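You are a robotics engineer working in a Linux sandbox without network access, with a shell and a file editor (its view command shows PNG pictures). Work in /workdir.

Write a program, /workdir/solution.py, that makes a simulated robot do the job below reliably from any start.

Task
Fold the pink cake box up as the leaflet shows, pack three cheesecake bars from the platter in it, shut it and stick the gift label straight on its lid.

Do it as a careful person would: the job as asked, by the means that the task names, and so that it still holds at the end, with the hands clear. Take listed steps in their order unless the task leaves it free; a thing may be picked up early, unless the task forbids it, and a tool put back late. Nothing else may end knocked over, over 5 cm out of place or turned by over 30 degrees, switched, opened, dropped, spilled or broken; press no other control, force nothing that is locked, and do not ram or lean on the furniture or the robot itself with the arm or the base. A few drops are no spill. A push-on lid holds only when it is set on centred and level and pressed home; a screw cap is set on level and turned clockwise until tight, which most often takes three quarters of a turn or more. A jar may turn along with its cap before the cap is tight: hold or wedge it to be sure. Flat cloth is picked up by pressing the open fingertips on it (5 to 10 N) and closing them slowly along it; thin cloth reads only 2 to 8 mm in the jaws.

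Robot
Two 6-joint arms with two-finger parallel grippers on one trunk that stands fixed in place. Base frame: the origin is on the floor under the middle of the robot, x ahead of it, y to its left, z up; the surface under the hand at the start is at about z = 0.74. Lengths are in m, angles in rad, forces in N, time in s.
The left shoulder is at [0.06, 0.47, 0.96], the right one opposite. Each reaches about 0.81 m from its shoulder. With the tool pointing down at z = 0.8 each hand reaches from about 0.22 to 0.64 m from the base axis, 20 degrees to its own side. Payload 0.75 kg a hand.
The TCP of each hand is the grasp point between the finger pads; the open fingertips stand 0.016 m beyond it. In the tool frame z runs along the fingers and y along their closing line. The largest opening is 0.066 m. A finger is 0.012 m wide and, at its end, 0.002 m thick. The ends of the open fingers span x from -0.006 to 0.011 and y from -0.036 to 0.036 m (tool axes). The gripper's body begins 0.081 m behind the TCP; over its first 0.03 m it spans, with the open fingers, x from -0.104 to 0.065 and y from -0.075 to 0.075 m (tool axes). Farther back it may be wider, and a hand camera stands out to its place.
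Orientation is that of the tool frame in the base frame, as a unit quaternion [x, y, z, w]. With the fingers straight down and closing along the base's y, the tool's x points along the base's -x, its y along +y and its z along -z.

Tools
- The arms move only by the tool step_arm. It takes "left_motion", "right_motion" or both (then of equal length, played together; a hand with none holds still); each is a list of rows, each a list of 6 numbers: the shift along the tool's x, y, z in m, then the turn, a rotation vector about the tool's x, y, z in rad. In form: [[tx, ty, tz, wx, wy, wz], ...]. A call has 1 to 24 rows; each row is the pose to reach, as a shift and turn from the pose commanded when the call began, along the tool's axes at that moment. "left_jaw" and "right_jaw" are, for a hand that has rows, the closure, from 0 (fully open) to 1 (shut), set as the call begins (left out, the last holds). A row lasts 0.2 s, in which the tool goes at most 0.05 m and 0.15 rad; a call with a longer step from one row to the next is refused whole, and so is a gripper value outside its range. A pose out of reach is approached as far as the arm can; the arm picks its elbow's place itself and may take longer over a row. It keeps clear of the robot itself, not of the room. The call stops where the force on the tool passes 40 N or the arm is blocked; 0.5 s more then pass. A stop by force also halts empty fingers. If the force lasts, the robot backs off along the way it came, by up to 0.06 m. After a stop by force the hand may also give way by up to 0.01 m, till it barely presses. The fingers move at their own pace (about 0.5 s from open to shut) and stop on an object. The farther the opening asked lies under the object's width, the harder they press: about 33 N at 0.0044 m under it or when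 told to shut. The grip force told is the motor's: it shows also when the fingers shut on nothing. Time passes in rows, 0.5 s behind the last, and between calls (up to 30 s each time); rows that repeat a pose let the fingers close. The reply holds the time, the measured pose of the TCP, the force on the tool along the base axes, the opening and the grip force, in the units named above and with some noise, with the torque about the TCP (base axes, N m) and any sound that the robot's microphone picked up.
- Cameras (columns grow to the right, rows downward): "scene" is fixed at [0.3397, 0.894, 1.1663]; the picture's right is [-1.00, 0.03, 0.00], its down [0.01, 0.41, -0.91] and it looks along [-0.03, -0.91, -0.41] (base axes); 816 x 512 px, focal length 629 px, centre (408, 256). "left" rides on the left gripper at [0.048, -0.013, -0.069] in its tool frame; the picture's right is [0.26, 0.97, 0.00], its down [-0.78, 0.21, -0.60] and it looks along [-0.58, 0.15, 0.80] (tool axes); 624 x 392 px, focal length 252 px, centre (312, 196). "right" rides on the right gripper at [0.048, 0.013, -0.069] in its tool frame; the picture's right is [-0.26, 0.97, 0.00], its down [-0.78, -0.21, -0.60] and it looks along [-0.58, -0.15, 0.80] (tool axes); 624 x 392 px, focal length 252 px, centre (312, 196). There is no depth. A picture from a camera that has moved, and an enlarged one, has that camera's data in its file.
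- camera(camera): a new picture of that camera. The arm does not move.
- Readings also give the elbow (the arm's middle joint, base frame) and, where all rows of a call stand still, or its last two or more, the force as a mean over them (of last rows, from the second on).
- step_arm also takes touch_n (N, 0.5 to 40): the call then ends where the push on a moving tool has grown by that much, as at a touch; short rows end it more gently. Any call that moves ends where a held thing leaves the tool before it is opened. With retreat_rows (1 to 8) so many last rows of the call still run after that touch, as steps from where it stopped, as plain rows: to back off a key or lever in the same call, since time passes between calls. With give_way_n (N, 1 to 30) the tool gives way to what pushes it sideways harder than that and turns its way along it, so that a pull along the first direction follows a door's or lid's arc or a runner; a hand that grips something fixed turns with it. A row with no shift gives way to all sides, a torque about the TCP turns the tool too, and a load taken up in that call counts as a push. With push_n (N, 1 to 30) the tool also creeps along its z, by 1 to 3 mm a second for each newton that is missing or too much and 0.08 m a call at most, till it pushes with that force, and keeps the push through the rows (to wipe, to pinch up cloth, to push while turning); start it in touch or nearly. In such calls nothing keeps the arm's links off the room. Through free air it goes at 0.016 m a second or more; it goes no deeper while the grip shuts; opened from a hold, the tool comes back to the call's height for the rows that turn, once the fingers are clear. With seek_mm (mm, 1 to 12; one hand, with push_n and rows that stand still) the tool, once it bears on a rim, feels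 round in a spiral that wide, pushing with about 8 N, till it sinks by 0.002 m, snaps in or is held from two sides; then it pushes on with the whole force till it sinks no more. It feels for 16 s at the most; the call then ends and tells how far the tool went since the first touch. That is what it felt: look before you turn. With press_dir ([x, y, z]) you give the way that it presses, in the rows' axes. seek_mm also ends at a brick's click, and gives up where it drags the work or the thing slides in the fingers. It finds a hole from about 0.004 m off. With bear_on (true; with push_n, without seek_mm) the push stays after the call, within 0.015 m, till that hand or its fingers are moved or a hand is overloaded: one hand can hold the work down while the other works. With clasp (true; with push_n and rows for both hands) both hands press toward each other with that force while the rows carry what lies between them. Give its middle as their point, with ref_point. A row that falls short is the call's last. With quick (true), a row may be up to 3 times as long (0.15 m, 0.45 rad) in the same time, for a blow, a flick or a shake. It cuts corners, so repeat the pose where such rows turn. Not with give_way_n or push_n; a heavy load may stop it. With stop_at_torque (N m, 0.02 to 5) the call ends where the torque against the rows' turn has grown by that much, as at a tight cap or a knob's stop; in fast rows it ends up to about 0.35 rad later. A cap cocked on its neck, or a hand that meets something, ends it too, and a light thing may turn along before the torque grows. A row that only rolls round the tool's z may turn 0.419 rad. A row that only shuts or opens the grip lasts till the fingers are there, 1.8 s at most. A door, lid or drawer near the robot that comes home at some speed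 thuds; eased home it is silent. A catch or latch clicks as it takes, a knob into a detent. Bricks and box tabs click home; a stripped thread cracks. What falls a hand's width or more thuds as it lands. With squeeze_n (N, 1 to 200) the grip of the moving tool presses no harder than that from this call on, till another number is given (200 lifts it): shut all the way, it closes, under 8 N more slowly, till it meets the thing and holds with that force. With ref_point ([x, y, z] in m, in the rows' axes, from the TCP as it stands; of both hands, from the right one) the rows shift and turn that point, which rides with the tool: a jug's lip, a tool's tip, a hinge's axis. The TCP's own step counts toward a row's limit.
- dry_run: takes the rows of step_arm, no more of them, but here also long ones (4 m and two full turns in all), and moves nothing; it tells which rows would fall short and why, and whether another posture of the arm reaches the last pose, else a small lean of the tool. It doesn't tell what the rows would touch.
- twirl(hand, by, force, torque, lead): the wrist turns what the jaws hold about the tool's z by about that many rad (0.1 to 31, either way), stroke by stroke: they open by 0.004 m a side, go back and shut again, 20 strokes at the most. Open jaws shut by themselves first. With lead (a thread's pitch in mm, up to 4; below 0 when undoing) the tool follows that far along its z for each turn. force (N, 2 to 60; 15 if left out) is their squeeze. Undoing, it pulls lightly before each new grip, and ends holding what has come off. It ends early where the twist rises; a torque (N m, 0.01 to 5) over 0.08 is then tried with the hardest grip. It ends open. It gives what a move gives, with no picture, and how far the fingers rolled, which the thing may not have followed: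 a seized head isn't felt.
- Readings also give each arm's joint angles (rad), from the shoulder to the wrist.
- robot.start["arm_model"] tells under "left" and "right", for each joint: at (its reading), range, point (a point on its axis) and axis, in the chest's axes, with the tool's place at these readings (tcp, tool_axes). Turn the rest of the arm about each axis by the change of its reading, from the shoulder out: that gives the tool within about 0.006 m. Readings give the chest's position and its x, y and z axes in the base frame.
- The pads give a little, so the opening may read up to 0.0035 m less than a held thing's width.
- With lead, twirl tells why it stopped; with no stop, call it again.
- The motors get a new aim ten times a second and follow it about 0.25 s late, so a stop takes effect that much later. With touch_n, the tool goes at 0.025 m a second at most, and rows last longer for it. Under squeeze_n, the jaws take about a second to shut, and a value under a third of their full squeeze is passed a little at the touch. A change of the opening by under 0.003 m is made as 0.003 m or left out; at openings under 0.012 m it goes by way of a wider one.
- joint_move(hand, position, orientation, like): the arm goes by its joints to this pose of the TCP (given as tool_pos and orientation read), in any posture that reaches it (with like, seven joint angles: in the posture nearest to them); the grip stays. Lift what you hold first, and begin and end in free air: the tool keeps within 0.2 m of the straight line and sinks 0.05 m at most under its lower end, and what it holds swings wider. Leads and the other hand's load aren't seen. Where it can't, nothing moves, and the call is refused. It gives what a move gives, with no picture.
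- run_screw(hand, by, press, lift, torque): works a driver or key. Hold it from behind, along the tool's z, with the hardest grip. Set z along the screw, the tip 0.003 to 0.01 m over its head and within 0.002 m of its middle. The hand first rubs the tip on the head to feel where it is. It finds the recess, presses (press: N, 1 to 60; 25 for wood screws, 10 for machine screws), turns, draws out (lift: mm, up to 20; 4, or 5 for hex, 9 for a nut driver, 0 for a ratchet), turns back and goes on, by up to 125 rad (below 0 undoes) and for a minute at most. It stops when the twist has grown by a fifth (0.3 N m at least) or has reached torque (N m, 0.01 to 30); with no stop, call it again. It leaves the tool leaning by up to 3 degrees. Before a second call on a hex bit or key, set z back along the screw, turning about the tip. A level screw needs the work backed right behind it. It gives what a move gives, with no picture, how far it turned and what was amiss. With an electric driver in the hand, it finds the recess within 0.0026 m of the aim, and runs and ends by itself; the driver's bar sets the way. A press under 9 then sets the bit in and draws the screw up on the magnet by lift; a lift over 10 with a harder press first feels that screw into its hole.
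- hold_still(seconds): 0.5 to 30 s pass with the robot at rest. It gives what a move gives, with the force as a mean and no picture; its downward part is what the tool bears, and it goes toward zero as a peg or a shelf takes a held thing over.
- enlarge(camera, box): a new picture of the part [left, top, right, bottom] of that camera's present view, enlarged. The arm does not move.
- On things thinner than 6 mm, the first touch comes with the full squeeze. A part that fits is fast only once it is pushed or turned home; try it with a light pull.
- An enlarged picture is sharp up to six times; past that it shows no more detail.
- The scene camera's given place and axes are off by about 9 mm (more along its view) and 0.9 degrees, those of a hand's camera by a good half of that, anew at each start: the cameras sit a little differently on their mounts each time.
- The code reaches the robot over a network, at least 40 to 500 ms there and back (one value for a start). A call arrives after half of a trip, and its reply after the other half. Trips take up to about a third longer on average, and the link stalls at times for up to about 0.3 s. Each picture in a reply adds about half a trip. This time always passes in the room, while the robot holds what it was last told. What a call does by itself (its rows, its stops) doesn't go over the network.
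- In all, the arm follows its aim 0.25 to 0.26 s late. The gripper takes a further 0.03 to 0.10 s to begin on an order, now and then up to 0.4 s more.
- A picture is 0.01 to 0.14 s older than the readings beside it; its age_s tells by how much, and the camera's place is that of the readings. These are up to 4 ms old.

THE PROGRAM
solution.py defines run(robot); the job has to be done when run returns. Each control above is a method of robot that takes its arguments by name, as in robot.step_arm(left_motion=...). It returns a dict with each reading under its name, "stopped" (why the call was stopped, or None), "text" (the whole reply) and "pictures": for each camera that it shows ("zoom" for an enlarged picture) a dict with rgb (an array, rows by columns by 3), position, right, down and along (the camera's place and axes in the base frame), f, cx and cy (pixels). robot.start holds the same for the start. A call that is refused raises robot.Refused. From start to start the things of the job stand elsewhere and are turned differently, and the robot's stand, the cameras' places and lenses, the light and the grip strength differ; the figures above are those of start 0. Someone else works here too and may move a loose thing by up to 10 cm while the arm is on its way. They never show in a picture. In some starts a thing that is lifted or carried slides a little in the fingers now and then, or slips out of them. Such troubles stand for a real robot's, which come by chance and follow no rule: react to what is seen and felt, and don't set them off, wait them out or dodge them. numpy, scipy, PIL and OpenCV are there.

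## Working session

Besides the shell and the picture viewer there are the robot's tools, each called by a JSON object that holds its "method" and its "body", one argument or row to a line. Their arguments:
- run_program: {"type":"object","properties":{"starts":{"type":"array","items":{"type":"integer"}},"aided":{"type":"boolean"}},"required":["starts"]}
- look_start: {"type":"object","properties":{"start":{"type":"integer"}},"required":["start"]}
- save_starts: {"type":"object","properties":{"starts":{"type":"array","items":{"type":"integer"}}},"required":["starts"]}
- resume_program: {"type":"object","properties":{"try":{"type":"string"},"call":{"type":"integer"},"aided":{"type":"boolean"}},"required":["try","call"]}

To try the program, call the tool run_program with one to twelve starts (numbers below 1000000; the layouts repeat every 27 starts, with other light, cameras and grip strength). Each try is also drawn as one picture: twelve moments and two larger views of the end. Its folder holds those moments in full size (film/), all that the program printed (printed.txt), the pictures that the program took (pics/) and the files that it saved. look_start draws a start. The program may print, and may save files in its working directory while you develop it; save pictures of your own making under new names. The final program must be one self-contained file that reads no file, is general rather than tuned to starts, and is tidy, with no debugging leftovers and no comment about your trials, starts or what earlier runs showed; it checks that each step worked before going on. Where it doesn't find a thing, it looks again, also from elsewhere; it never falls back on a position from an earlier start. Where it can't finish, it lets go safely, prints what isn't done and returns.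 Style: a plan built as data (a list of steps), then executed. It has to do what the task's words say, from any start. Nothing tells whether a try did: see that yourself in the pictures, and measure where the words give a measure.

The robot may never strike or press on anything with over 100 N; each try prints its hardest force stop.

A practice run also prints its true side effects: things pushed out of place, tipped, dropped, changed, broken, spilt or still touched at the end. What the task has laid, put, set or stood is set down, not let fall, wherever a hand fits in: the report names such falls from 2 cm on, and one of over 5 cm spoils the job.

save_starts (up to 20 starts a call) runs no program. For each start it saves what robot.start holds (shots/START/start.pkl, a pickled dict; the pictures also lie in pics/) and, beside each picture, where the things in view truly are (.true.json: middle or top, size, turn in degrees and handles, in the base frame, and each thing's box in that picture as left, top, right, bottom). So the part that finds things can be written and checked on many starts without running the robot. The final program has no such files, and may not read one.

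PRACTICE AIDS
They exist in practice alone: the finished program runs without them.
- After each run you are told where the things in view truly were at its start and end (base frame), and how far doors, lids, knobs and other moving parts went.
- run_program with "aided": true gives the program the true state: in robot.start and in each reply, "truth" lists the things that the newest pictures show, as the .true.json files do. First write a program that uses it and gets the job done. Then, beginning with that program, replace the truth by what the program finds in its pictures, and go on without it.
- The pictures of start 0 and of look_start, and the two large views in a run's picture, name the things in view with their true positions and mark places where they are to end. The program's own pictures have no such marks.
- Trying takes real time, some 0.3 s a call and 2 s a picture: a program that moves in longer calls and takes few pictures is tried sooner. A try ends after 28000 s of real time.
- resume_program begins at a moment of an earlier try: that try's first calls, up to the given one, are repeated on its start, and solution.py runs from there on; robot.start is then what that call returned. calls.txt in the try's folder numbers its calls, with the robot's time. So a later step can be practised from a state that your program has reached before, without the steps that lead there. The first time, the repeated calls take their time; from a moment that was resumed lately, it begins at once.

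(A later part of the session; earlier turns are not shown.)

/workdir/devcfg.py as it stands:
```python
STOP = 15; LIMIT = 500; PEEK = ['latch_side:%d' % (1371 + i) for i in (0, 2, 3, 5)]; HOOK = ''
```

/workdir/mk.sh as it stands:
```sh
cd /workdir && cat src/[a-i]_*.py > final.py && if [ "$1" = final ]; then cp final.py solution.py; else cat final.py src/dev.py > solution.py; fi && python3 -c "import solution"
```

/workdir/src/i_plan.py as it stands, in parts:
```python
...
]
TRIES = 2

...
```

```bash
cd /workdir && sed -i 's/^TRIES = 2/TRIES = 4/' src/i_plan.py && cat src/i_plan.py src/g_bench.py src/dev.py
```

```text
# Where a step wants the box: at best, and from and to (x, y, yaw); and points near it (mm) that the hands pass.
Need = namedtuple('Need', 'best low high hands')
FRONT_FREE = Need((0.365, 0.05, -95), (0.32, 0.035, -124), (0.372, 0.08, -88), [(-32, -188, 80), (-84, -188, 80), (141, -92, 40)])
SIDE_FREE = {s: Need((0.36, 0, -90), (0.315, -0.05, -96), (0.38, 0.04, -84), [(s * 262, -35, 40), (s * 262, 15, 40), (s * 275, -35, 80), (s * 275, 15, 80), (s * 215, 70, 80)]) for s in SIDE}
SEESAW = Need((0.35, 0.035, -90), (0.325, -0.04, -92), (0.365, 0.04, -80), [(-200, 100, 40), (-240, 60, 40), (-250, 150, 60)])
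BESIDE = {s: [(s * 245, 8, 40), (s * 235, -55, 40), (s * 282, -25, 65), (s * 255, -75, 65), (s * 225, 75, 75)] for s in SIDE}
LEFT_EAR = Need((0.348, 0.035, -94), (0.341, 0.005, -97), (0.356, 0.06, -93), BESIDE[-1])
RIGHT_EAR = Need((0.348, 0, -90), (0.34, -0.05, -90), (0.356, 0.02, -86), BESIDE[1])
UPRIGHT = Need((0.348, 0, -90), (0.336, -0.03, -92), (0.364, 0.03, -88), [(0, 0, 0)])
FRONT_EARS = {s: UPRIGHT._replace(low=(0.336, -0.03, -91 - s), high=(0.364, 0.03, -89 - s)) for s in SIDE}
SHUT = Need((0.41, 0.02, -90), (0.39, 0.012, -95), (0.42, 0.05, -85), [(0, 0, 0)])

# A step: its skill and where that wants the box, the angles that it should leave the creases at, the least angles
# that will do, and any other test of its result.
Step = namedtuple('Step', 'title skill args need folds least test', defaults=({}, {}, lambda job: True))


def side_steps(s, n):
    return [Step(f'crease the {n} wall', Job.crease_side, (s,), UPRIGHT._replace(hands=SIDE_FREE[s].hands),
                 {f'{n} outer': 43, f'{n} top': 42, f'{n} inner': 22}, {f'{n} outer': 30, f'{n} top': 30}),
            Step(f'latch the {n} wall', Job.latch_side, (s,), UPRIGHT,
                 {f'{n} {part}': 90 for part in ('outer', 'top', 'inner', 'front ear', 'back ear')}, {f'{n} outer': 80},
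                 lambda job: job.latched[s] >= 2)]


PLAN = [
    Step('find the blank', Job.survey, (), None, test=lambda job: job.box is not None),
    Step('raise the front wall', Job.rock_front, (), FRONT_FREE, {'front': 27}, {'front': 18}),
    Step('raise the front wall more', Job.rock_front, (), FRONT_FREE, {'front': 46}, {'front': 38}),
    *[Step(f'raise the {n} end', Job.rock_side, (s,), SIDE_FREE[s], {f'{n} inner': 22}, {f'{n} inner': 15}) for s, n in SIDE.items()],
    Step('fold the back wall', Job.fold_back_wall, (), SEESAW, {'back': 89, 'left back ear': -10, 'right back ear': -20}, {'back': 80}),
    Step('fold the left back ear', Job.fold_back_ear, (-1,), LEFT_EAR, {'left back ear': 85}, {'left back ear': 70, 'lid': -45}),
    Step('fold the right back ear', Job.fold_back_ear, (1,), RIGHT_EAR, {'right back ear': 83}, {'right back ear': 65, 'lid': -45}),
    Step('fold the front wall', Job.fold_front_wall, (), UPRIGHT, {'front': 89, 'left front ear': -16, 'right front ear': -16}, {'front': 78}),
    *[Step(f'fold the {n} front ear', Job.fold_front_ear, (s,), FRONT_EARS[s], {f'{n} front ear': 86}, {f'{n} front ear': 68})
      for s, n in SIDE.items()],
    *side_steps(-1, 'left'),
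    *side_steps(1, 'right'),
    Step('pack the first bar', Job.pack, (-28,), UPRIGHT, test=lambda job: job.bars_packed() >= 1),
    Step('pack the second bar', Job.pack, (28,), UPRIGHT, test=lambda job: job.bars_packed() >= 2),
    Step('pack the third bar', Job.pack, (0,), UPRIGHT, test=lambda job: job.bars_packed() >= 3),
    Step('fold the tuck', Job.fold_tuck, (), UPRIGHT, {'tuck': 59}, {'tuck': 45}),
    *[Step(f'turn the {n} wing', Job.fold_wing, (s,), UPRIGHT, {f'{n} wing': 54}, {f'{n} wing': 42}) for s, n in SIDE.items()],
    *[Step(f'fold the {n} wing', Job.fold_wing, (s,), UPRIGHT, {f'{n} wing': 83}, {f'{n} wing': 70}) for s, n in SIDE.items()],
    Step('shut the lid', Job.shut, (), UPRIGHT, {'lid': 90, 'tuck': 90, 'left wing': 90, 'right wing': 90}, {'lid': 84}),
    Step('stick the label on', Job.stick_label, (), SHUT, test=lambda job: job.labelled),
]
TRIES = 4


def is_done(job, step):
    return step.test(job) and all(job.box.angles[name] >= angle for name, angle in step.least.items())


def carry_out(job, step):
    """Try a step till its result is seen."""
    for _ in range(TRIES):
        if is_done(job, step):
            return
        try:
            if step.need:
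                job.bring(step.need)
            step.skill(job, *step.args)
            smooth = True
        except (Trouble, job.bot.api.Refused) as trouble:
            print(f'{step.title}: {trouble}')
            job.withdraw()
            smooth = False
        if job.box:
            job.look(step.folds, step.least, smooth)
    if not is_done(job, step):
        raise Trouble(f'it did not work in {TRIES} tries')


def run(robot):
    job = Job(robot)
    for number, step in enumerate(PLAN):
        try:
            carry_out(job, step)
        except (Trouble, robot.Refused) as trouble:
            job.withdraw()
            print(f'{step.title}: {trouble}\nNot done:', ', '.join(step.title for step in PLAN[number:]))
            return
    print('The box is folded, packed, shut and labelled.')


AHEAD = flat(0, 0, TABLE, -90)  # a frame like the box's, with x to the robot's right and y ahead of it
PARK = (250, 295, 230), (27, -2), (-1, 0)
VIEWPOINTS = [PARK, ((330, 380, 330), (25, 0), (-1, 0)), ((230, 260, 340), (10, -10), (-1, 1))]
LOOKOUTS = [((y, 430, 360), (0, 0), (-1, 0)) for y in (450, 540, 630, 360)] + [((450, x, 360), (0, -10), (-0.5, 1)) for x in (260, 400)]
SURVEY = [((300, 290, 260), (0, -12), (0, 1)), ((160, 360, 280), (6, -38), (-0.3, 1)), ((160, 290, 150), (10, -25), (-0.8, 1)),
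          ((240, 330, 160), (40, 0), (-1, 0)), ((220, 460, 180), (12, 10), (-1, -0.7)), ((140, 500, 190), (8, 12), (-0.2, -1)), PARK]
SIDE = {-1: 'left', 1: 'right'}


def hand_pose(frame, s, tip, lean=(0, 0), mount=(0, -1)):
    """A hand with its fingertips at a point (mm), its back leaning toward x and y (degrees) and the mount of its
    camera pointing a way. With s = -1 all is mirrored to the left."""
    mirror = np.array([s, 1, 1])
    R = axes(-mirror * (*np.tan(np.radians(lean)), 1), -mirror * (*mount, 0))
    return frame @ pose(mirror * tip * MM - R @ TIP, R)


def straddle(T, way, width):
    """An open hand with one fingertip where the shut hand has both, and the other one toward a side."""
    return pose(T[:3, 1] * np.sign(T[:3, 1] @ way) * width / 2 * MM) @ T


def on_label(label, y, z, down):
    """A hand that reaches along a label to a point (mm) on or over its middle line, pointing down by an angle."""
    return label @ pose(np.array([0, y, z]) * MM, axes((0, cosd(down), -sind(down)), (1, 0, 0))) @ pose(-TIP)


def raised(T, height):
    return pose(UP * height * MM) @ T


def drawn_back(T, distance):
    return T @ pose([0, 0, -distance * MM])


class Bench:
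    """The robot with what it has seen of the box and the room: looking, holding and dragging."""

    def __init__(self, api):
        self.bot = Robot(api)
        self.cameras = {'scene': Camera('scene'), **{arm.name: Camera(arm.name, arm) for arm in self.bot.arms}}
        self.room = Room()
        self.box, self.views, self.checked = None, [], False
        self.folds = {}  # the angle at which each crease was left

    def hands(self, s):
        """The arm on one side, and the other one."""
        return self.bot.arms[::-s]

    def way(self, x, y):
        return self.box.frame[:3, :3] @ (x, y, 0)

    def on(self, s, *place):
        return hand_pose(self.box.frame, s, *place)

    def where(self, arm, local=TIP):
        """A point of the hand in the box's frame, in mm."""
        return apply(inv(self.box.frame) @ arm.pose, local) / MM

    def view(self, name):
        camera = self.cameras[name]
        return View(camera, self.bot.api.camera(camera=name)['pictures'][name], camera.arm and camera.arm.q)

    def park(self, *sides, place=PARK):
        for s in sides or (1, -1):
            arm, goal = self.hands(s)[0], hand_pose(AHEAD, s, *place)
            if np.abs(arm.goal - goal).max() > 0.01 or arm.width < 0.06:
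                self.bot.swing(arm, goal, jaw=66)

    def withdraw(self):
        """Let go of the card and draw back whichever hand is near it, one that holds it down last."""
        for arm in sorted(self.bot.arms, key=lambda arm: -arm.push[2]):
            self.bot.anchor(arm)
            arm.rest()
            try:
                if arm.tip[2] < TABLE + 0.215:
                    self.bot.go(arm, *[arm.goal] * 3, jaw=66 * (arm.width > MM), squeeze_n=200)
                    self.bot.go(arm, raised(drawn_back(arm.goal, 55), 15), step=0.015)
                    self.bot.go(arm, raised(arm.goal, max(0, 130 - (arm.tip[2] - TABLE) / MM)))
            except (Trouble, self.bot.api.Refused) as trouble:
                print(f'drawing back: {trouble}')

    def survey(self):
        """Look at the blank from all round, to learn the errors of arms and cameras, and at what stands near it."""
        for arm in self.bot.arms:
            self.bot.anchor(arm)
        views = []
        for place in SURVEY:
            self.bot.move({self.hands(s)[0]: [hand_pose(AHEAD, s, *place)] for s in SIDE}, dict.fromkeys(self.bot.arms, 0), 0.04)
            views += [self.view(name) for name in SIDE.values()]
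        views.append(self.view('scene'))
        box, _, share = calibrate(views[::-1])
        for arm in self.bot.arms:
            arm.goal = arm.chain.fk(arm.q_goal + arm.offset)
        if share < 0.85:
            raise Trouble('the pictures do not agree on the blank')
        foot = find_leaflet(views)
        if foot is None:
            raise Trouble('the leaflet is not in sight')
        self.room.note_leaflet(foot)
        self.seek_bars(box, 3)
        self.seek_label()
        self.box = box

    def seek_bars(self, box, count):
        """The bars outside the box, seen from as many lookouts as it takes."""
        bars = []
        for place in LOOKOUTS:
            self.bot.swing(self.bot.left, hand_pose(AHEAD, -1, *place), jaw=0)
            bars += [bar for bar in find_bars(self.view('left')) if not near(bar, bars) and not near(bar, [box.frame], 0.09)]
            if len(bars) >= count:
                break
        if not bars:
            raise Trouble('no bar is in sight')
        self.room.note_bars(bars)
        return bars

    def seek_label(self):
        for place in LOOKOUTS:
            self.bot.swing(self.bot.right, hand_pose(AHEAD, 1, *place), jaw=66)
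            for label in find_label(self.view('right')):
                self.room.note_label(label)
                return label
        raise Trouble('the label is not in sight')

    def look(self, expected={}, watched=(), likely=True, sides=()):
        """Park the hands and fit the box to all three pictures, with the expected folds or the former ones.
        Where the pictures can hardly tell those apart, it counts whether the expected ones are likely."""
        guesses = [Box(*self.box.place, {**self.folds, **folds}) for folds in [expected, {}][:1 + bool(expected)]]
        far = [(x, y, yaw) for x in (-0.07, 0, 0.07) for y in (-0.07, 0, 0.07) for yaw in (-25, 0, 25)]
        for place in VIEWPOINTS:
            self.park(*sides, place=place)
            self.views = [self.view(name) for name in self.cameras]
            for shifts, enough in (([(0, 0, 0)], 0.7), (far, 0.55)):
                results = [measure(guess, self.views, watched, shifts) for guess in guesses]
                best = np.argmax([result[0] for result in results] + np.array([12 if likely else -12, 0])[:len(results)])
                _, box, share = results[best]
                if share > enough:
                    self.box, self.checked = box, False
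                    self.folds = {**guesses[best].angles, **{name: box.angles[name] for name in watched}}
                    return
        raise Trouble('the box does not look as it should')

    def has_moved(self, arm):
        """Whether the box has left its place, as a hand and the scene camera see it."""
        box = climb(self.box, [self.view(arm.name), self.view('scene')], (20, 8))[1]
        return norm((box.place - self.box.place) * LEVER) > 0.018

    def glance(self, arm):
        """Make sure, just before it is first touched, that the box is where it was."""
        if not self.checked:
            self.checked = True
            if self.has_moved(arm):
                raise Trouble('the box has been moved')

    def hover(self, arm, spot, high=90):
        """Bring the shut fingertips from above to just over a spot."""
        height = (apply(spot, TIP)[2] - TABLE) / MM
        self.bot.swing(arm, raised(spot, max(high - height, 45)), jaw=0)
        self.glance(arm)
        self.bot.settle(arm, raised(spot, 12))

    def hold(self, arm, spot, force, high=90):
        """Press the shut fingertips on a spot, and keep them there."""
        bot = self.bot
        self.hover(arm, spot, high)
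        bot.go(arm, raised(spot, 2))
        bot.go(arm, arm.goal, arm.goal, push=-force * UP)
        if abs(arm.force[2] - force) > 3:
            bot.go(arm, arm.goal, push=arm.push + np.clip(arm.force[2] - force, -8, 8) * UP)
        if apply(spot, TIP)[2] < TABLE + 0.005:
            self.note_height(arm, CARD)

    def note_height(self, arm, height):
        """Correct an arm's reading of its height while its fingertips press on a surface at a known one (mm)."""
        error = TABLE + height * MM - arm.tip[2]
        if abs(error) < 0.005 and arm.force[2] > 5:
            arm.lift += error

    def let_go(self, arm, rise=80):
        self.bot.go(arm, arm.goal, push=0)
        self.bot.go(arm, raised(arm.goal, rise))

    def handle(self, s):
        """Where a hand holds one side of the box down once the back wall is up."""
        if self.folds.get(f'{SIDE[s]} outer', 0) < 20:
            spot = self.on(s, (145, -25, 3), (0, -10), (1, 0))
            return spot if spot[0, 3] > 0.282 else self.on(s, (145, 0, 3), (18, 0), (1, 0))  # clear of the robot's stand
        if self.folds.get('lid', 0) > 83:
            return self.on(s, (66, -15, 66), (20, 0), (1, 0))
        if self.folds.get(f'{SIDE[s]} outer', 0) > 78:
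            return self.on(s, (87, -31, 68), (35, -4), (1, 0))
        return self.on(s, (50, -22, 3), (4, 0), (1, 0))

    def bring(self, need):
        """Drag the box with both hands till it stands as a step needs it."""
        for _ in range(8):
            goal = self.room.station(self.box, need)
            if goal is None:
                return
            route = self.room.route(self.box, goal)
            if self.box.angles['back'] < 30:
                spots, count = self.room.grips(self.box, route)
                if count < 2:
                    raise Trouble('the hands find no hold on the blank')
                tips = [apply(inv(AHEAD) @ self.box.frame, np.r_[spot[:2], 3] * MM) / MM for spot in spots]
                self.drag([hand_pose(AHEAD, 1, tip, (0, 0), (0, 1)) for tip in tips], route[:count])
            else:
                self.drag([self.handle(s) for s in SIDE], route)
            self.look()
        raise Trouble('the box does not get to its place')

    def drag(self, spots, route, force=9):
        bot = self.bot
        for arm, spot in zip(bot.arms, spots):
            self.hold(arm, spot, force)
        grips = {arm: apply(inv(route[0]) @ arm.goal, TIP) for arm in bot.arms}
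        for first in range(1, len(route), 2):
            paths = {}
            for arm, grip in grips.items():
                ways = [apply(frame, grip) - apply(arm.goal, TIP) for frame in route[first:first + 2]]
                paths[arm] = [pose(way) @ arm.goal for way in ways]
                arm.push = 0.5 * force * ways[-1] / max(norm(ways[-1]), 0.005) + UP * (arm.push[2] + 0.5 * (arm.force[2] - force))
            bot.move(paths, step=0.008)
        for arm in bot.arms:
            arm.push = np.zeros(3)
        for rise in (10, 70):
            bot.move({arm: [raised(arm.goal, rise)] for arm in bot.arms})
        self.box = Box(*route[-1][:2, 3], yaw_of(route[-1]), self.box.angles)

    def pinch(self, arm):
        """Shut the jaws on the card."""
        self.bot.go(arm, *[arm.goal] * 5, jaw=0, squeeze_n=200)
        self.check_jaws(arm, 0.8, 5)

    def check_jaws(self, arm, least, most):
        """Make sure by the jaws' opening (mm) that they hold what they should."""
        if not least < arm.width / MM < most:
            raise Trouble(f'the {arm.name} hand has no proper hold: its jaws read {arm.width / MM:.1f} mm')

# ---------------- dev harness
import pickle, os, glob, sys, time, traceback
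np.set_printoptions(suppress=True, legacy='1.25', linewidth=200)
exec(open('/workdir/devcfg.py').read())
TR = {}; THINGS = {}; N = [0]; LOG = open('log.txt', 'w', buffering=1)
def log(*a): print(*a, file=LOG)
def both(*a): print(*a)
def tname(n): return n[14:].replace(' wall top', ' top').replace(' wall', '').replace(' lid wing', ' wing').replace(' flap', '')
def soak(r):
    t = r.get('truth')
    if t is None: return
    t = t['things'] if isinstance(t, dict) else t
    THINGS['bars'] = [x for x in t if x['name'] == 'cheesecake bar'] or THINGS.get('bars')
    for x in t:
        THINGS[x['name']] = x
        if 'now' in x and x['name'].startswith('pink'): TR[tname(x['name'])] = x['now']
def where():
    f = sys._getframe(2); names = []
    while f and len(names) < 2:
        if f.f_code.co_name not in ('go', 'swing', 'settle', 'move', 'insist', 'aim', 'anchor', 'play', 'wait', '<lambda>', '<listcomp>', 'view', 'g'): names.append(f'{f.f_code.co_name}:{f.f_lineno}')
        f = f.f_back
    return '<'.join(names)
class Proxy:
    def __init__(s, r): s._r = r; s.start = r.start; s.Refused = r.Refused; soak(r.start); s.job = None; s.time = 0; s.pending = None
    def __getattr__(s, k):
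        f = getattr(s._r, k)
        def g(**kw):
            N[0] += 1; r = f(**kw); soak(r); s.__dict__['last'] = r
            if 'time_s' in r: s.__dict__['time'] = r['time_s']
            m = [l[:200] for l in r.get('text', '').split('\n') if l.strip() and not re.match('(left_|right_|chest |time_s|truth|picture|Picture|scene|left:|right:|left joints allow|right joints allow)', l)]
            j = s.job; o = ''
            if j and j.box and k in ('step_arm', 'hold_still'):
                for a in j.bot.arms:
                    if a.name + '_motion' in kw or k == 'hold_still' and a.push.any():
                        a.read(r); o += f' {a.name[0].upper()}{j.where(a).round(1)} F{(a.force @ j.box.frame[:3, :3]).round().astype(int)} w{a.width / MM:.1f}'
            log(f'  {N[0]} {k[:4]} {where()}{o}', *(m[:3] if k != 'camera' else [kw['camera']]))
            if PEEK and k in ('step_arm', 'hold_still') and any(p in where() for p in PEEK):
                N[0] += 1; soak(s._r.camera(camera='scene')); log('      ', state(1))
            return r
        return g
SHORT = lambda k: ''.join(w[0] for w in k.split()).upper() if k != 'lid' else 'lid'
def state(d=0):
    b = THINGS.get('pink cake box')
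    return ' '.join(f'{SHORT(k)}={TR[k]:.{d}f}' for k in CREASES if abs(TR.get(k, 0)) > 1.5) + (f" | {b['centre'][0]:.3f} {b['centre'][1]:.3f} {b['yaw']:.0f} tilt {b['tilt']}" if b else '')
def versus(box):
    b = THINGS.get('pink cake box')
    if not b: return ' '.join(f'{SHORT(k)}={v:.0f}' for k, v in box.angles.items() if abs(v) > 4) + f' | {box.place.round(3)}'
    d = (box.place - [*b['centre'][:2], b['yaw']]) * [1000, 1000, 1]; d[2] = wrap(d[2])
    return f'err {d.round(1)} ' + ' '.join(f'{SHORT(k)}{box.angles[k] - TR[k]:+.0f}' for k in CREASES if k in TR and abs(box.angles[k] - TR[k]) > 4)
LAST = {}
_measure = measure
def measure(*a, **k):
    r = _measure(*a, **k); LAST.setdefault('m', []).append('%.0f/%.2f' % (r[0], r[2])); return r
def spy(cls, name, after):
    f = getattr(cls, name)
    def g(self, *a, **k):
        t = time.process_time()
        try: r = None; r = f(self, *a, **k); return r
        finally: after(self, r, time.process_time() - t, *a)
    setattr(cls, name, g)
def saw(job, r, t, *a):
    log(f'LOOK {N[0]} {" ".join(LAST.pop("m", []))} cpu {t:.1f}', versus(job.box), '||', state())
    pickle.dump((job.box.place, job.box.angles, job.folds, a, dict(TR), THINGS.get('pink cake box'), {n: (c.errors(), c.white) for n, c in job.cameras.items()}, [a.q for a in job.bot.arms]), open(f'look{N[0]:04d}.pkl', 'wb'))
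spy(Bench, 'look', saw)
spy(Bench, 'seek_label', lambda job, r, t: log('LABEL', r is not None and (r[:2, 3].round(3), round(yaw_of(r), 1)), [THINGS.get('gift label', {}).get(k) for k in ('centre', 'yaw')]))
spy(Bench, 'seek_bars', lambda job, r, t, *a: log('BARS', r and [(b[:2, 3].round(3), round(yaw_of(b))) for b in r], [(b['centre'], b['yaw']) for b in THINGS.get('bars') or []]))
def overlid(job, r, t, *a):
    l = THINGS.get('gift label', {}); b = THINGS.get('pink cake box', {})
    if l: log('LABELBOX', (apply(inv(job.box.frame), l['centre']) / MM).round(1), round(l['yaw'] - job.box.place[2], 1))
    log('OVERLID', r is not None and (r[:3, 3].round(4), round(yaw_of(r), 1)), [l.get(k) for k in ('centre', 'yaw', 'tilt')], 'box', job.box.place.round(4), b.get('centre'), b.get('yaw'))
spy(Job, 'label_over_lid', overlid)
spy(Job, 'find_again', lambda job, r, t, *a: log('AGAIN', r is not None and (r[:3, 3].round(4), round(yaw_of(r), 1)), a[2][:3, 3].round(4), round(yaw_of(a[2]), 1)))
spy(Bench, 'note_height', lambda job, r, t, *a: log('LIFT', a[0].name, round(a[0].lift / MM, 1)))
spy(Room, 'note_leaflet', lambda room, r, t, f: log('LEAFLET', f[0, 3].round(3), round(yaw_of(f))))
spy(Room, 'station', lambda room, r, t, *a: r is not None and log('STATION', a[0].place.round(3), '->', r.round(3)))
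spy(Room, 'grips', lambda room, r, t, *a: log('GRIPS', r[0][:, :2].round().tolist(), r[1], 'of', len(a[1])))
def key(r): return '/workdir/ck/%.2f_%.4f_%.4f.pkl' % (r['time_s'], r['left_tool_pos'][0], r['right_tool_pos'][0])
class Pick(pickle.Pickler):
    def persistent_id(s, o):
        if isinstance(o, Proxy): return 'api'
        if isinstance(o, View): return 'view'
        if isinstance(o, type) and globals().get(o.__name__) is o and o.__module__ == Job.__module__: return 'class ' + o.__name__
def checkpoint(job, i):
    api = job.bot.api; job.bot.wait(0.5)
    Pick(open(key(api.last), 'wb')).dump((i, N[0], job, THINGS, TR))
    log(f'== call {N[0]} t={api.time:.0f} next {i}:{PLAN[i].title if i < len(PLAN) else "end"} | {state()}')
_print = print
def print(*a, **k):
    _print(*a, **k)
    if 'file' not in k: _print('PRINT', *a, file=LOG)
def run(robot):
    try: run_(robot)
    except Exception: log(traceback.format_exc()); print('CRASH', traceback.format_exc().strip().split(chr(10))[-1])
def run_(robot):
    api = Proxy(robot); first = 0; t0 = time.time()
    if robot.start['time_s'] > 0.2:
        num = lambda f: np.array(list(map(float, os.path.basename(f)[:-4].split('_'))))
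        c = min(glob.glob('/workdir/ck/*.pkl'), key=lambda f: np.abs(num(f) - num(key(robot.start))) @ (1, 1000, 1000))
        class U(pickle.Unpickler):
            def persistent_load(s, k): return api if k == 'api' else None if k == 'view' else globals()[k[6:]]
        first, N[0], job, th, tr = U(open(c, 'rb')).load(); log('resume', c, key(robot.start))
        THINGS.update(th); TR.update(tr); soak(robot.start); api.job = job
        for a in job.bot.arms: a.read(robot.start); a.__dict__.setdefault('anchored', True)
        job.look(); exec(HOOK, globals(), {'job': job})
    else:
        job = api.job = Job(api)
    for i, step in enumerate(PLAN):
        if i < first: continue
        if i > first: checkpoint(job, i)
        if i >= STOP or time.time() - t0 > LIMIT:
            exec(globals().get('AFTER', ''), globals(), {'job': job}); break
        try: carry_out(job, step)
        except (Trouble, robot.Refused) as e: both('FAILED', i, step.title, e); job.withdraw(); break
    else: i = len(PLAN); checkpoint(job, i)
    both(f'END step {i} t={api.time:.0f} real {time.time() - t0:.0f} |', state())
_state = state
def state(d=0):
    l = THINGS.get('gift label')
    return _state(d) + (f" || label {l['centre']} {l['yaw']} {l['tilt']}" if d and l else '')
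```

```bash
cd /workdir && cat src/h_job.py
```

```text
class Job(Bench):
    """The skills. Each begins and ends with the hands free; s is -1 for the left side and 1 for the right."""

    def __init__(self, api):
        super().__init__(api)
        self.beyond = dict.fromkeys(SIDE, 0.0)  # how far above a side wall's upper crease its top is pinched, mm
        self.latched = dict.fromkeys(SIDE, 0)  # how often a side wall was pressed home; with a click it counts twice
        self.labelled = False

    def rock(self, arm, hinge, out, length, mount, start, top):
        """Raise a panel from one angle to another: stand one finger on its crease, draw the other against its
        edge, and tip the hand. A panel that is already raised may also ride up that finger."""
        bot, press = self.bot, 22
        upright = self.on(1, (*hinge, CARD), (0, 0), mount)
        out = self.way(*out)
        axis = np.cross(out, UP)

        def tipped(pivot, angle, width=None):
            R = turn(axis * np.radians(angle)) @ upright[:3, :3]
            return straddle(pose(pivot - R @ TIP, R), out, (width or arm.width / MM) + 2)

        foot = apply(upright, TIP) + (length * cosd(min(start, 30)) - 63) * MM * out
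        bot.swing(arm, raised(tipped(foot, -2, 66), 60), jaw=66)
        self.glance(arm)
        bot.settle(arm, raised(tipped(foot, -2, 66), 8))
        bot.go(arm, tipped(foot, -2, 66))
        bot.go(arm, arm.goal, arm.goal, push=-press * UP)
        bot.go(arm, *[arm.goal] * 6, jaw=0 if start < 8 else 38, squeeze_n=12)
        if arm.width < 0.045 and start < 8:
            raise Trouble('the finger slid over the edge of the card')
        pivot, angle = np.r_[apply(straddle(arm.pose, -out, arm.width / MM + 2), TIP)[:2], foot[2]], 0
        for _ in range(4):
            ridden = 0 if start < 8 else np.degrees(np.arccos(min(arm.width / MM / length, cosd(start))))
            more = np.clip(min(top - ridden, 50) - angle, 0, 14)
            if more > 2:
                path = arm.within_reach([tipped(pivot, angle + t * more) for t in np.linspace(0, 1, 4)])
                bot.go(arm, *path, push=-0.7 * press * UP)
                angle += more * (len(path) - 1) / 3
        bot.wait(3)
        bot.go(arm, tipped(pivot, 0.75 * angle), tipped(pivot, 0.5 * angle))
        bot.go(arm, raised(arm.goal, 3), arm.goal, arm.goal, push=0, jaw=66, squeeze_n=200)
        bot.go(arm, pose(0.06 * (UP + 0.2 * out)) @ arm.goal)

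    def rock_front(self):
        self.rock(self.bot.left, (-58, -56.5), (0, -1), 63, (1, 0), self.box.angles['front'], 80)

    def rock_side(self, s):
        self.rock(self.hands(s)[0], (s * 163.2, -10), (s, 0), 61, (0, -1), self.box.angles[f'{SIDE[s]} inner'], 45)

    def flap(self, s, panel, angles, x, y, slant, off=0):
        """A hand that reaches in from the side to pinch a panel at a point, with the box folded to these angles."""
        R = axes((-s * cosd(slant), -sind(slant), 0), (s * sind(slant), -cosd(slant), 0))
        return self.box.folded(angles).frames()[panel] @ pose(np.array([s * x, y, CARD / 2 + off]) * MM - R @ TIP, R)

    def back_ear(self, s, angle, wall, off=0):
        ear = f'{SIDE[s]} back ear'
        return self.flap(s, ear, {ear: angle, 'back': wall}, 107, 92.5, 36, off)

    def seesaw(self):
        """Press the raised front wall down so that the rest of the blank rises, and pinch the left back ear."""
        bot, (left, right), front = self.bot, self.bot.arms, self.box.angles['front']
        tilted = lambda tilt: about(apply(self.box.frame, [0, -56.5 * MM, 0]), self.way(1, 0), tilt)
        finger = lambda y, z: self.on(1, (30, y, z), (20, 27), (-1, 0))
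        y, z, ear = -56.5 - 45 * cosd(front), 45 * sind(front), self.back_ear(-1, 20, 0)
        bot.swing(left, raised(drawn_back(tilted(25) @ ear, 90), 110), True)
        bot.go(left, raised(drawn_back(tilted(25) @ ear, 80), 40), jaw=66)
        bot.swing(right, finger(y - 3, z + 48), jaw=0)
        self.glance(right)
        bot.go(right, finger(y, z + 10))
        bot.go(right, finger(y / 3 - 68, 0.75 * z), finger(-102, 5), step=0.008, push=-6 * UP)
        views = [self.view('left'), self.view('scene')]
        tilt = max(range(50), key=lambda tilt: sum(
            view.overlap(apply(tilted(tilt), self.box.folded({'front': tilt}).edges()[0])) for view in views))
        if tilt < 9:
            raise Trouble('the blank did not rise')
        grip = tilted(max(tilt, 20)) @ ear
        bot.settle(left, drawn_back(grip, 60))
        bot.go(left, grip, step=0.015)
        self.pinch(left)
        bot.go(right, self.on(1, (30, -100, 50), (20, 5), (-1, 0)), self.on(1, (200, -70, 150), (20, 5), (-1, 0)), push=0)

    def fold_back_wall(self):
        """Swing the back wall far over by its ear and press it farther, since it springs back by a third."""
        bot, (left, right) = self.bot, self.bot.arms
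        ear = lambda wall: self.back_ear(-1, np.clip((90 - wall) / 2, -22, 28), wall)
        finger = lambda *tip: self.on(1, tip, (12, 10), (1, 0))
        behind = lambda wall: finger(45, 56.5 + 50 * cosd(wall), 3 + 50 * sind(wall))
        if self.box.angles['back'] < 30:
            self.seesaw()
            bot.go(left, ear(45), step=0.01)
            start = 60
        else:
            start = self.box.angles['back']
            self.take_back_ear(-1)
        bot.go(left, *map(ear, np.linspace(start, 140, 9)), push=-6 * UP, step=0.01)
        bot.swing(right, finger(200, 40, 120), jaw=0)
        bot.go(right, finger(60, 40, 90))
        bot.settle(right, raised(behind(136), 15))
        bot.go(right, behind(136), behind(140))
        bot.go(left, left.goal, left.goal, jaw=36, push=0)
        bot.go(right, behind(147), behind(154), step=0.005, push=-12 * UP)
        bot.wait(6)
        bot.go(right, behind(147), behind(138), step=0.005, push=-3 * UP)
        bot.go(left, *[left.goal] * 5, jaw=0, push=-4 * UP)
        bot.go(right, raised(behind(138), 20), finger(60, 40, 90), finger(220, 0, 140), push=0)
        bot.go(left, ear(130), ear(120), ear(108), self.back_ear(-1, -3, 92), push=-3 * UP)
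        bot.go(left, left.goal, left.goal, jaw=30, push=0)
        bot.go(left, raised(drawn_back(left.goal, 70), 20))

    def take_back_ear(self, s):
        """Come at an ear from the front, where there is room, so that the far finger draws it on; gives its angle."""
        bot, arm, angle = self.bot, self.hands(s)[0], self.box.angles[f'{SIDE[s]} back ear']
        grip = self.back_ear(s, max(angle, 40), self.box.angles['back'])
        astride = self.back_ear(s, max(angle, 40), self.box.angles['back'], min(0, 18 - 51 * sind(40 - angle)))
        bot.swing(arm, raised(drawn_back(astride, 90), 70), True)
        bot.settle(arm, drawn_back(astride, 60), jaw=66 if angle < 30 else 40)
        bot.go(arm, drawn_back(astride, 4), grip, step=0.012)
        bot.go(arm, grip, jaw=24)
        self.pinch(arm)
        return max(angle, 40)

    def turn_ear(self, arm, ear, start, top):
        """Turn a pinched ear so far over that it springs back to square, and open the jaws there."""
        self.bot.go(arm, *arm.within_reach([ear(angle) for angle in (*np.linspace(start, 135, 10), *range(138, top + 1, 3))]))
        self.bot.wait(8)
        self.bot.go(arm, ear(130), ear(120), ear(107), ear(94))
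        self.bot.go(arm, arm.goal, arm.goal, jaw=24)

    def fold_back_ear(self, s):
        bot, (arm, other) = self.bot, self.hands(s)
        ear = lambda angle: self.back_ear(s, angle, 90)
        self.hold(other, self.handle(-s), 22)
        self.turn_ear(arm, ear, self.take_back_ear(s), 144)
        bot.go(arm, raised(drawn_back(ear(88), 30), 20), raised(drawn_back(ear(85), 70), 50))
        self.park(s)
        self.let_go(other, 120)

    def fold_front_wall(self):
        """Push the front wall far over with a fingertip."""
        bot, (left, right) = self.bot, self.bot.arms
        finger = lambda y, z, lean: self.on(1, (35, y, z), (-15, lean), (0, -1))
        arc = lambda angle, radius, lean: finger(-56.5 - radius * cosd(angle), 1 + radius * sind(angle), lean)
        self.hold(right, self.on(1, (145, 0, 3), (18, 0), (1, 0)), 25)
        bot.swing(left, finger(-125, 100, 5), jaw=0)
        bot.go(left, finger(-124, 16, 5))
        bot.go(left, arc(25, 58, 5), arc(40, 52, 0), arc(55, 50, -5), arc(70, 50, -10),
               *[arc(angle, 52, -12) for angle in range(85, 161, 15)], step=0.008, push=-4 * UP)
        bot.wait(12)
        bot.go(left, *[arc(angle, 52, -12) for angle in (130, 110, 90, 70)], arc(65, 60, -10), arc(75, 110, -10), step=0.015, push=0)
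        self.park(-1)
        self.let_go(right, 120)

    def fold_front_ear(self, s):
        """Pinch an ear from above and turn it. At the end the box swivels the other way, which spares the wrist."""
        bot, (arm, other) = self.bot, self.hands(s)
        start = max(self.box.angles[f'{SIDE[s]} front ear'], 0)

        def ear(angle):
            swivel = about(apply(self.handle(-s), TIP), UP, -s * max(0, angle - 120) / 4)
            return swivel @ self.on(s, (90 + 34 * cosd(angle), -57.5 + 34 * sind(angle), 42), (0, 0), (-cosd(angle), -sind(angle)))

        self.hold(other, self.handle(-s), 22)
        bot.swing(arm, raised(ear(start), 58), jaw=36)
        bot.settle(arm, raised(ear(start), 33))
        bot.go(arm, ear(start))
        self.pinch(arm)
        self.turn_ear(arm, ear, start, 150)
        bot.go(arm, raised(ear(90), 68))
        self.park(s)
        self.let_go(other, 120)

    def across(self, s, x, y, z, lean, width=0):
        """A hand whose jaws open across a side wall, with its outer fingertip at a point."""
        return straddle(self.on(s, (x, y, z), lean), self.way(-s, 0), width)

    def hold_floor(self, s):
        self.hold(self.hands(s)[0], self.on(s, (50, -22, 3), (4, 0), (1, 0)), 24, high=110)

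    def crease_side(self, s):
        """Swing a side wall up by its raised end, then pinch it at its top and bend that over."""
        bot, (arm, other) = self.bot, self.hands(s)
        finger = lambda x, z, width: self.across(s, x, -8, z, (0, 0), width)

        def wall(angle, lean, radius=63.1, beyond=None):
            beyond = self.beyond[s] if beyond is None else beyond
            return self.across(s, 93.2 + radius * cosd(angle) + beyond * sind(lean), -8,
                               CARD / 2 + radius * sind(angle) + beyond * cosd(lean), (lean, 0))

        self.hold_floor(-s)
        if self.box.angles[f'{SIDE[s]} outer'] < 25:
            bot.swing(arm, finger(230, 90, 40), jaw=40)
            bot.settle(arm, finger(230, 8, 40))
            bot.go(arm, *[finger(x, z, 40) for x, z in ((219, 9), (211, 22), (199, 34), (183, 42), (170, 42))], step=0.008)
            bot.go(arm, *[finger(166, 42, 0)] * 5, jaw=0, squeeze_n=200)
            bot.go(arm, *[wall(angle, 0, 70, 40) for angle in range(10, 91, 10)], step=0.012)
            bot.wait(3)
            bot.go(arm, wall(70, 10, 70, 40), wall(55, 15, 70, 40))
            bot.go(arm, arm.goal, arm.goal, jaw=56)
        else:  # pinched too low the top stayed straight, too high the next crease bent instead
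            self.beyond[s] += 3 if self.box.angles[f'{SIDE[s]} top'] < 9 else -3
            bot.swing(arm, wall(48, 15, 70, 90), jaw=56)
        bot.settle(arm, wall(48, 15))
        bot.insist(arm, wall(56, 15), wall(68, 15), jaw=20, along=self.way(s * cosd(68), 0) + UP * sind(68), most=4, within=0.7)
        self.pinch(arm)
        bot.go(arm, wall(60, 0), wall(55, -10), wall(45, -20), wall(35, -28), wall(27, -28), step=0.008, push=0)
        bot.wait(4)
        bot.go(arm, wall(36, -22), wall(44, -15))
        bot.go(arm, arm.goal, arm.goal, jaw=30)
        bot.go(arm, wall(44, -15, beyond=80))
        self.park(s)
        self.let_go(other, 110)

    def latch_side(self, s):
        """Roll a side wall over the ears between the jaws, squeeze it, and press its tabs into the floor."""
        bot, (arm, other), inward = self.bot, self.hands(s), self.way(-s, 0)
        finger = lambda x, z, lean, width: self.across(s, x, -22, z, (lean, max(0, 8 - lean / 2)), width)
        self.hold_floor(-s)
        bot.heard = ''
        bot.swing(arm, finger(240, 110, 30, 64), True, jaw=64)
        bot.settle(arm, finger(205, 56, 33, 64))
        bot.go(arm, finger(150, 46, 33, 64), finger(125, 42, 33, 64), step=0.008, push=2 * inward)
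        bot.go(arm, finger(110, 44, 33, 64), step=0.008)
        bot.go(arm, finger(110, 46, 35, 50))
        bot.go(arm, arm.goal, jaw=50)
        for z, lean in ((48, 35), (46, 26), (43, 18), (39, 10)):
            bot.insist(arm, finger(97, z, lean, 50), along=inward, step=0.005)
        for width, z in ((41, 39), (35, 28), (31, 18), (22, 19)):
            bot.go(arm, finger(96, z, 2, width), step=0.005)
            bot.insist(arm, arm.goal, arm.goal, jaw=width, along=inward)
        self.folds.update({f'{SIDE[s]} outer': 51, f'{SIDE[s]} top': 45, f'{SIDE[s]} inner': 58})  # should it spring back
        bot.go(arm, finger(90.3, 21, 1, 0), jaw=8, push=0, step=0.003)  # a firm grip would crush the top before the tabs are in
        self.check_jaws(arm, 6, 13)
        bot.go(arm, finger(90.3, 9, 1, 0), step=0.002)
        bot.go(arm, finger(90.3, -12, 1, 0), jaw=0, squeeze_n=22, step=0.002)
        bot.go(arm, finger(90.3, self.where(arm)[2] - 4, 2, 0))
        bot.go(arm, arm.goal, jaw=30, squeeze_n=200)
        bot.go(arm, raised(arm.goal, 80))
        self.park(s)
        top = self.on(s, (87.5, -8, 67), (3, -8), (1, 0))
        self.hover(arm, top)
        for force in (0, 12, 24):
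            bot.go(arm, top, top, push=-force * UP)
        self.let_go(arm, 40)
        self.park(s)
        self.let_go(other, 110)
        self.latched[s] += 1 + ('click' in bot.heard)

    def bars_packed(self):
        """How many bars lie in the box, from the width of the red that the hands' cameras see there."""
        spots = apply(self.box.frame, plane(slice(-84, 85, 2), slice(-54, 55, 2), 28) * MM)
        red = np.max([sample(view.red, view.project(spots)) for view in self.views[1:]], axis=0)
        return round(2 * (red.mean(1) > 0.25).sum() / BAR[1])

    def pack(self, x):
        """Take the nearest bar by its sides and set it down in the box."""
        bot, left = self.bot, self.bot.left
        grip = lambda bar, z: bar @ pose([0, -8 * MM, TABLE + z * MM - bar[2, 3]], axes((0, sind(10), -cosd(10)), (0, 1, 0))) @ pose(-TIP)
        inside = lambda x, y, z: grip(self.box.frame @ pose(np.array([x, y, 0]) * MM), 10 + z)
        check_hold = lambda: self.check_jaws(left, BAR[1] - 6, BAR[1] + 6)

        def awkwardness(bar):
            q, miss = left.chain.posture(grip(bar, 15))
            return 1000 * miss + 9 * (abs(q[5]) > 2.7) + q[5]

        if x == 0:
            self.make_way()
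        bar = min(self.seek_bars(self.box, 3 - self.bars_packed()), key=lambda bar: norm(bar[:2, 3] - self.box.place[:2]))
        bot.swing(left, grip(min((bar @ flat(0, 0, 0, yaw) for yaw in (90, -90)), key=awkwardness), 100), jaw=66)
        bot.settle(left, raised(left.goal, -10))
        bar = self.find_again(left, BAR_PATTERN, bar, 'bar')
        bar = min((bar @ flat(0, 0, 0, yaw) for yaw in (90, -90)), key=lambda bar: norm(grip(bar, 90) - left.goal))
        bot.settle(left, grip(bar, 50))
        bot.go(left, grip(bar, 15), step=0.015)
        bot.go(left, *[left.goal] * 4, jaw=0, squeeze_n=4.5)
        try:
            check_hold()
            bot.go(left, grip(bar, 30), step=0.008)
            check_hold()
            beside = self.box.frame @ pose([-0.27, -0.01, 0])
            roll = np.degrees(left.chain.posture(inside(-270, -10, 45))[0][5] - left.q[5])
            sweep = roll + wrap(yaw_of(beside) - yaw_of(bar) - roll)
            bot.go(left, grip(bar, 55), step=0.015)
            bot.go(left, *[grip(flat(*blend(bar, beside, t)[:3, 3], yaw_of(bar) + t * sweep), 55) for t in np.linspace(0, 1, 7)[1:]])
            check_hold()
            bot.go(left, inside(-170, -10, 80), step=0.02)
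            if self.has_moved(left):
                self.look(sides=(1,))
            bot.settle(left, inside(x, 2, 80), step=0.02)
            bot.settle(left, inside(x, 3, 35), step=0.015)
            bot.go(left, inside(x, 3, 1), step=0.008)
        except (Trouble, bot.api.Refused):
            if left.width > 0.02:
                bot.go(left, raised(left.goal, 12 - (left.tip[2] - TABLE) / MM), step=0.008, touch_n=8)
            raise
        bot.go(left, left.goal, left.goal, jaw=46, squeeze_n=200)
        bot.go(left, inside(x, 3, 30), inside(x, -5, 90), inside(-120, -30, 110), step=0.015)

    def find_again(self, arm, pattern, frame, name):
        """A thing's frame as the hand that is about to take it sees it."""
        for found in find(self.view(arm.name), pattern._replace(least=0.55), frame, 25, range(-10, 11, 5)):
            return found
        raise Trouble(f'the {name} has been moved')

    def make_way(self):
        """Open the jaws between two bars to slide them apart."""
        bot, left = self.bot, self.bot.left
        between = self.on(1, (0, -8, 12), (0, -10))
        self.hover(left, raised(between, 18), 100)
        bot.go(left, between, step=0.008)
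        for width in (15, 26, 36):
            bot.go(left, left.goal, left.goal, jaw=width)
        bot.go(left, raised(between, 85), self.on(1, (-120, -35, 120), (0, -10)))

    def fold_tuck(self):
        bot, (left, right) = self.bot, self.bot.arms
        tuck = lambda angle: self.flap(1, 'tuck', {'tuck': angle}, 60, 264, 20)
        start = self.box.angles['tuck']
        self.hold(left, self.handle(-1), 22)
        bot.swing(right, drawn_back(tuck(start), 90), True, jaw=40)
        bot.settle(right, drawn_back(tuck(start), 50))
        bot.go(right, tuck(start), step=0.015)
        self.pinch(right)
        bot.go(right, *map(tuck, np.linspace(start, 120, 9)))
        bot.go(right, tuck(100), tuck(80), tuck(72))
        bot.go(right, right.goal, jaw=30)
        bot.go(right, drawn_back(tuck(72), 90))
        self.park(1)
        self.let_go(left, 40)

    def fold_wing(self, s):
        """A wing has to be turned some way before it can be squeezed against the lid."""
        (self.turn_wing if self.box.angles[f'{SIDE[s]} wing'] < 42 else self.squeeze_wing)(s)

    def turn_wing(self, s):
        bot, (arm, other), name = self.bot, self.hands(s), f'{SIDE[s]} wing'
        wing = lambda angle: self.flap(s, name, {name: angle}, 115, 182, 20)
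        start = self.box.angles[name]
        self.hold(other, self.handle(-s), 24)
        bot.swing(arm, drawn_back(wing(0), 90), True, jaw=40)
        bot.settle(arm, drawn_back(wing(start), 45))
        bot.go(arm, wing(start), step=0.015)
        self.pinch(arm)
        bot.go(arm, *map(wing, np.linspace(start, 108, 7)))
        bot.wait(5)
        bot.go(arm, wing(85), wing(63))
        bot.go(arm, arm.goal, jaw=30)
        bot.go(arm, drawn_back(wing(63), 50), drawn_back(wing(35), 70))
        self.park(s)
        self.let_go(other, 40)

    def squeeze_wing(self, s):
        """With the front wall clamped, push the wing on with one finger and squeeze it toward the other, behind the lid."""
        bot, (arm, other), inward = self.bot, self.hands(s), self.way(-s, 0)
        clamp = lambda x, y, z: self.on(-s, (x, y, z), (10, 0), (1, 0))
        astride = lambda x, width, behind: self.flap(s, 'lid', {}, x, 180, 22, width / 2 - behind)
        bot.swing(other, clamp(70, -85, 100), jaw=30)
        self.glance(other)
        bot.settle(other, clamp(35, -56.5, 78))
        bot.go(other, clamp(35, -56.5, 42), step=0.015)
        self.pinch(other)
        bot.go(other, other.goal, push=-24 * UP)
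        bot.swing(arm, astride(190, 37, 12), True, jaw=37)
        bot.settle(arm, astride(150, 37, 12))
        bot.go(arm, astride(110, 37, 12), astride(82, 37, 12), step=0.01, push=3 * inward)
        bot.insist(arm, astride(66, 37, 12), along=inward, step=0.01, within=2)
        bot.insist(arm, astride(52, 37, 10), along=inward, step=0.01, within=2)
        bot.go(arm, *[astride(50, 22, 3)] * 6, jaw=0, squeeze_n=9, push=0)
        bot.go(arm, astride(50, 30, 4), jaw=30, squeeze_n=200)
        bot.go(arm, astride(56, 40, 5), jaw=42)
        bot.go(arm, astride(70, 44, 5), astride(100, 44, 5), astride(150, 44, 5), step=0.008)
        self.park(s)
        bot.go(other, other.goal, push=0)
        bot.go(other, other.goal, jaw=30)
        bot.go(other, clamp(35, -56.5, 76), clamp(70, -85, 100))

    def shut(self):
        """Bend the tuck with one finger, lower the lid with both between the jaws, and press it home."""
        bot, (left, right), backward = self.bot, self.bot.arms, self.way(0, 1)
        finger = lambda y, z, lean: self.on(1, (35, y, z), (15, lean), (-1, 0))
        start, bent = self.box.angles['lid'], self.box.angles['tuck']
        steep = np.clip(start, 0, 35)

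        def on_tuck(lid, tuck, width):
            frame = Box(0, 0, 0, {'back': 90, 'lid': lid, 'tuck': tuck}).frames()['tuck']
            return straddle(finger(*(apply(frame, [0, 264 * MM, 0]) - TABLE * UP)[1:] / MM, -max(steep, lid - 35)), backward, width)

        self.hold(left, self.handle(-1), 18)
        bot.swing(right, raised(on_tuck(start, bent, 52), 40), jaw=52)
        bot.settle(right, raised(on_tuck(start, bent, 52), 18))
        start = min(start, 45)
        bot.go(right, on_tuck(start, max(bent, 90), 52), on_tuck(start, 117, 52), step=0.008, push=-5 * UP)
        for lid, tuck, width in ((8, 122, 42), (16, 128, 35), (24, 135, 30)):
            bot.go(right, on_tuck(max(lid, start), tuck, width), jaw=width, step=0.006, push=-2 * backward - 4 * UP)
        for lid in (35, 45, 55, 65, 73):
            bot.go(right, on_tuck(max(lid, start), 135, 30), step=0.006, push=-backward - 2 * UP)
        _, y, z = apply(inv(self.box.frame) @ straddle(right.pose, backward, 30), TIP) / MM
        for drop, lean, width in ((2, -26, 39), (4, -15, 52), (5, 0, 60)):
            bot.go(right, straddle(finger(y, z - drop, lean), -backward, width), jaw=width, push=-4 * UP)
        bot.go(right, finger(-42, 66, 0), step=0.005)
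        bot.go(right, right.goal, right.goal, push=-12 * UP)
        self.let_go(right, 50)
        self.park(1)
        self.let_go(left)

    def peel_label(self):
        """Turn up the end of the label that stands out from its feeder with one finger, pinch it and peel it off."""
        bot, right = self.bot, self.bot.right
        label = self.seek_label()
        for down in np.linspace(np.interp(label[0, 3], (0.3, 0.4), (78, 50)), 78, 8):  # steeper near the robot's stand
            postures = [right.chain.posture(on_label(label, y, z, down))[0] for y, z in ((-80, 60), (-30, 0), (0, 110))]
            if all(q[4] > 0.33 and abs(q[5]) < 2.3 for q in postures):
                break
        width = min(21 / cosd(down), 66)
        depth = 0.65 * width * cosd(down)
        under = lambda y, z=-depth: straddle(on_label(label, y, z, down), label[:3, 1], width)
        bot.swing(right, raised(drawn_back(under(-45), 50), 50), jaw=width)
        bot.settle(right, drawn_back(under(-45), 70))
        label = self.find_again(right, LABEL_PATTERN, label, 'label')
        bot.settle(right, drawn_back(under(-53), 25))
        bot.settle(right, under(-53), step=0.01)
        bot.insist(right, under(-40), along=label[:3, 1], most=1.5, within=2, step=0.005)
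        bot.go(right, under(-37, 1), step=0.004, push=0)
        bot.settle(right, on_label(label, -15 - 15 * cosd(down), 15 * sind(down), down), jaw=26)
        bot.go(right, *[right.goal] * 4, jaw=0, squeeze_n=200)
        bot.go(right, *[on_label(label, y, z, down) for y, z in ((-16, 40), (-5, 70), (0, 110))], step=0.005)

    def label_over_lid(self, pattern, frame):
        """How the label lies off a frame, as the left hand sees it from above."""
        self.bot.swing(self.bot.left, self.on(1, (-30, 20, 190), (-30, 0), (-1, 0)), jaw=66)
        for _, label in peaks(self.view('left'), pattern._replace(least=0.5), frame, 26, range(-20, 21), 1):
            return inv(frame) @ label
        raise Trouble('the label is not over the lid')

    def stick_label(self):
        """Lay the label on the lid, far end first, hold it down while the right hand lets go, and dab it on."""
        bot, (left, right) = self.bot, self.bot.arms
        self.peel_label()
        if self.has_moved(left):
            self.look(sides=(-1,))
        self.checked = True
        goal = self.box.frame @ pose(np.array([20, 0, 66]) * MM)
        hanging = goal @ pose([0, -0.017, 0.06], turn([-np.radians(32), 0, 0])) @ pose([0, 0.031, 0])
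        bot.swing(right, on_label(goal, -20, 120, 25))
        bot.settle(right, on_label(goal, -17, 60, 25))
        aim = goal @ inv(self.label_over_lid(LABEL_PATTERN, hanging))
        bot.settle(right, on_label(aim, -17, 55, 25))
        bot.go(right, on_label(aim, -17, 38, 25), on_label(aim, -22, 22, 28), on_label(aim, -25, 9, 35), step=0.004)
        self.hold(left, self.on(1, (15, 25, 68), (-30, 0), (-1, 0)), 10)
        bot.go(right, right.goal, right.goal, jaw=12)
        bot.go(right, on_label(aim, -40, 6, 35), on_label(goal, -62, 6, 35), step=0.004, push=self.way(0, -3))
        bot.go(right, on_label(goal, -62, 60, 40), push=0)
        self.park(1)
        self.let_go(left, 12)
        for y in (37, 7, -7, -22, -37):
            spot = self.on(1, (20, y, 66), (-10, 0), (-1, 0))
            bot.go(left, raised(spot, 12), spot, step=0.008)
            bot.go(left, spot, push=-6 * UP)
            bot.go(left, raised(spot, 12), push=0)
        bot.go(left, raised(left.goal, 70))
        self.labelled = abs(yaw_of(self.label_over_lid(STUCK_PATTERN, goal))) < 10
```

```bash
cd /workdir && echo "STOP = 99; LIMIT = 5400; PEEK = []; HOOK = ''" > devcfg.py && sh mk.sh && rm -f log.txt
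```

```text
(no output)
```

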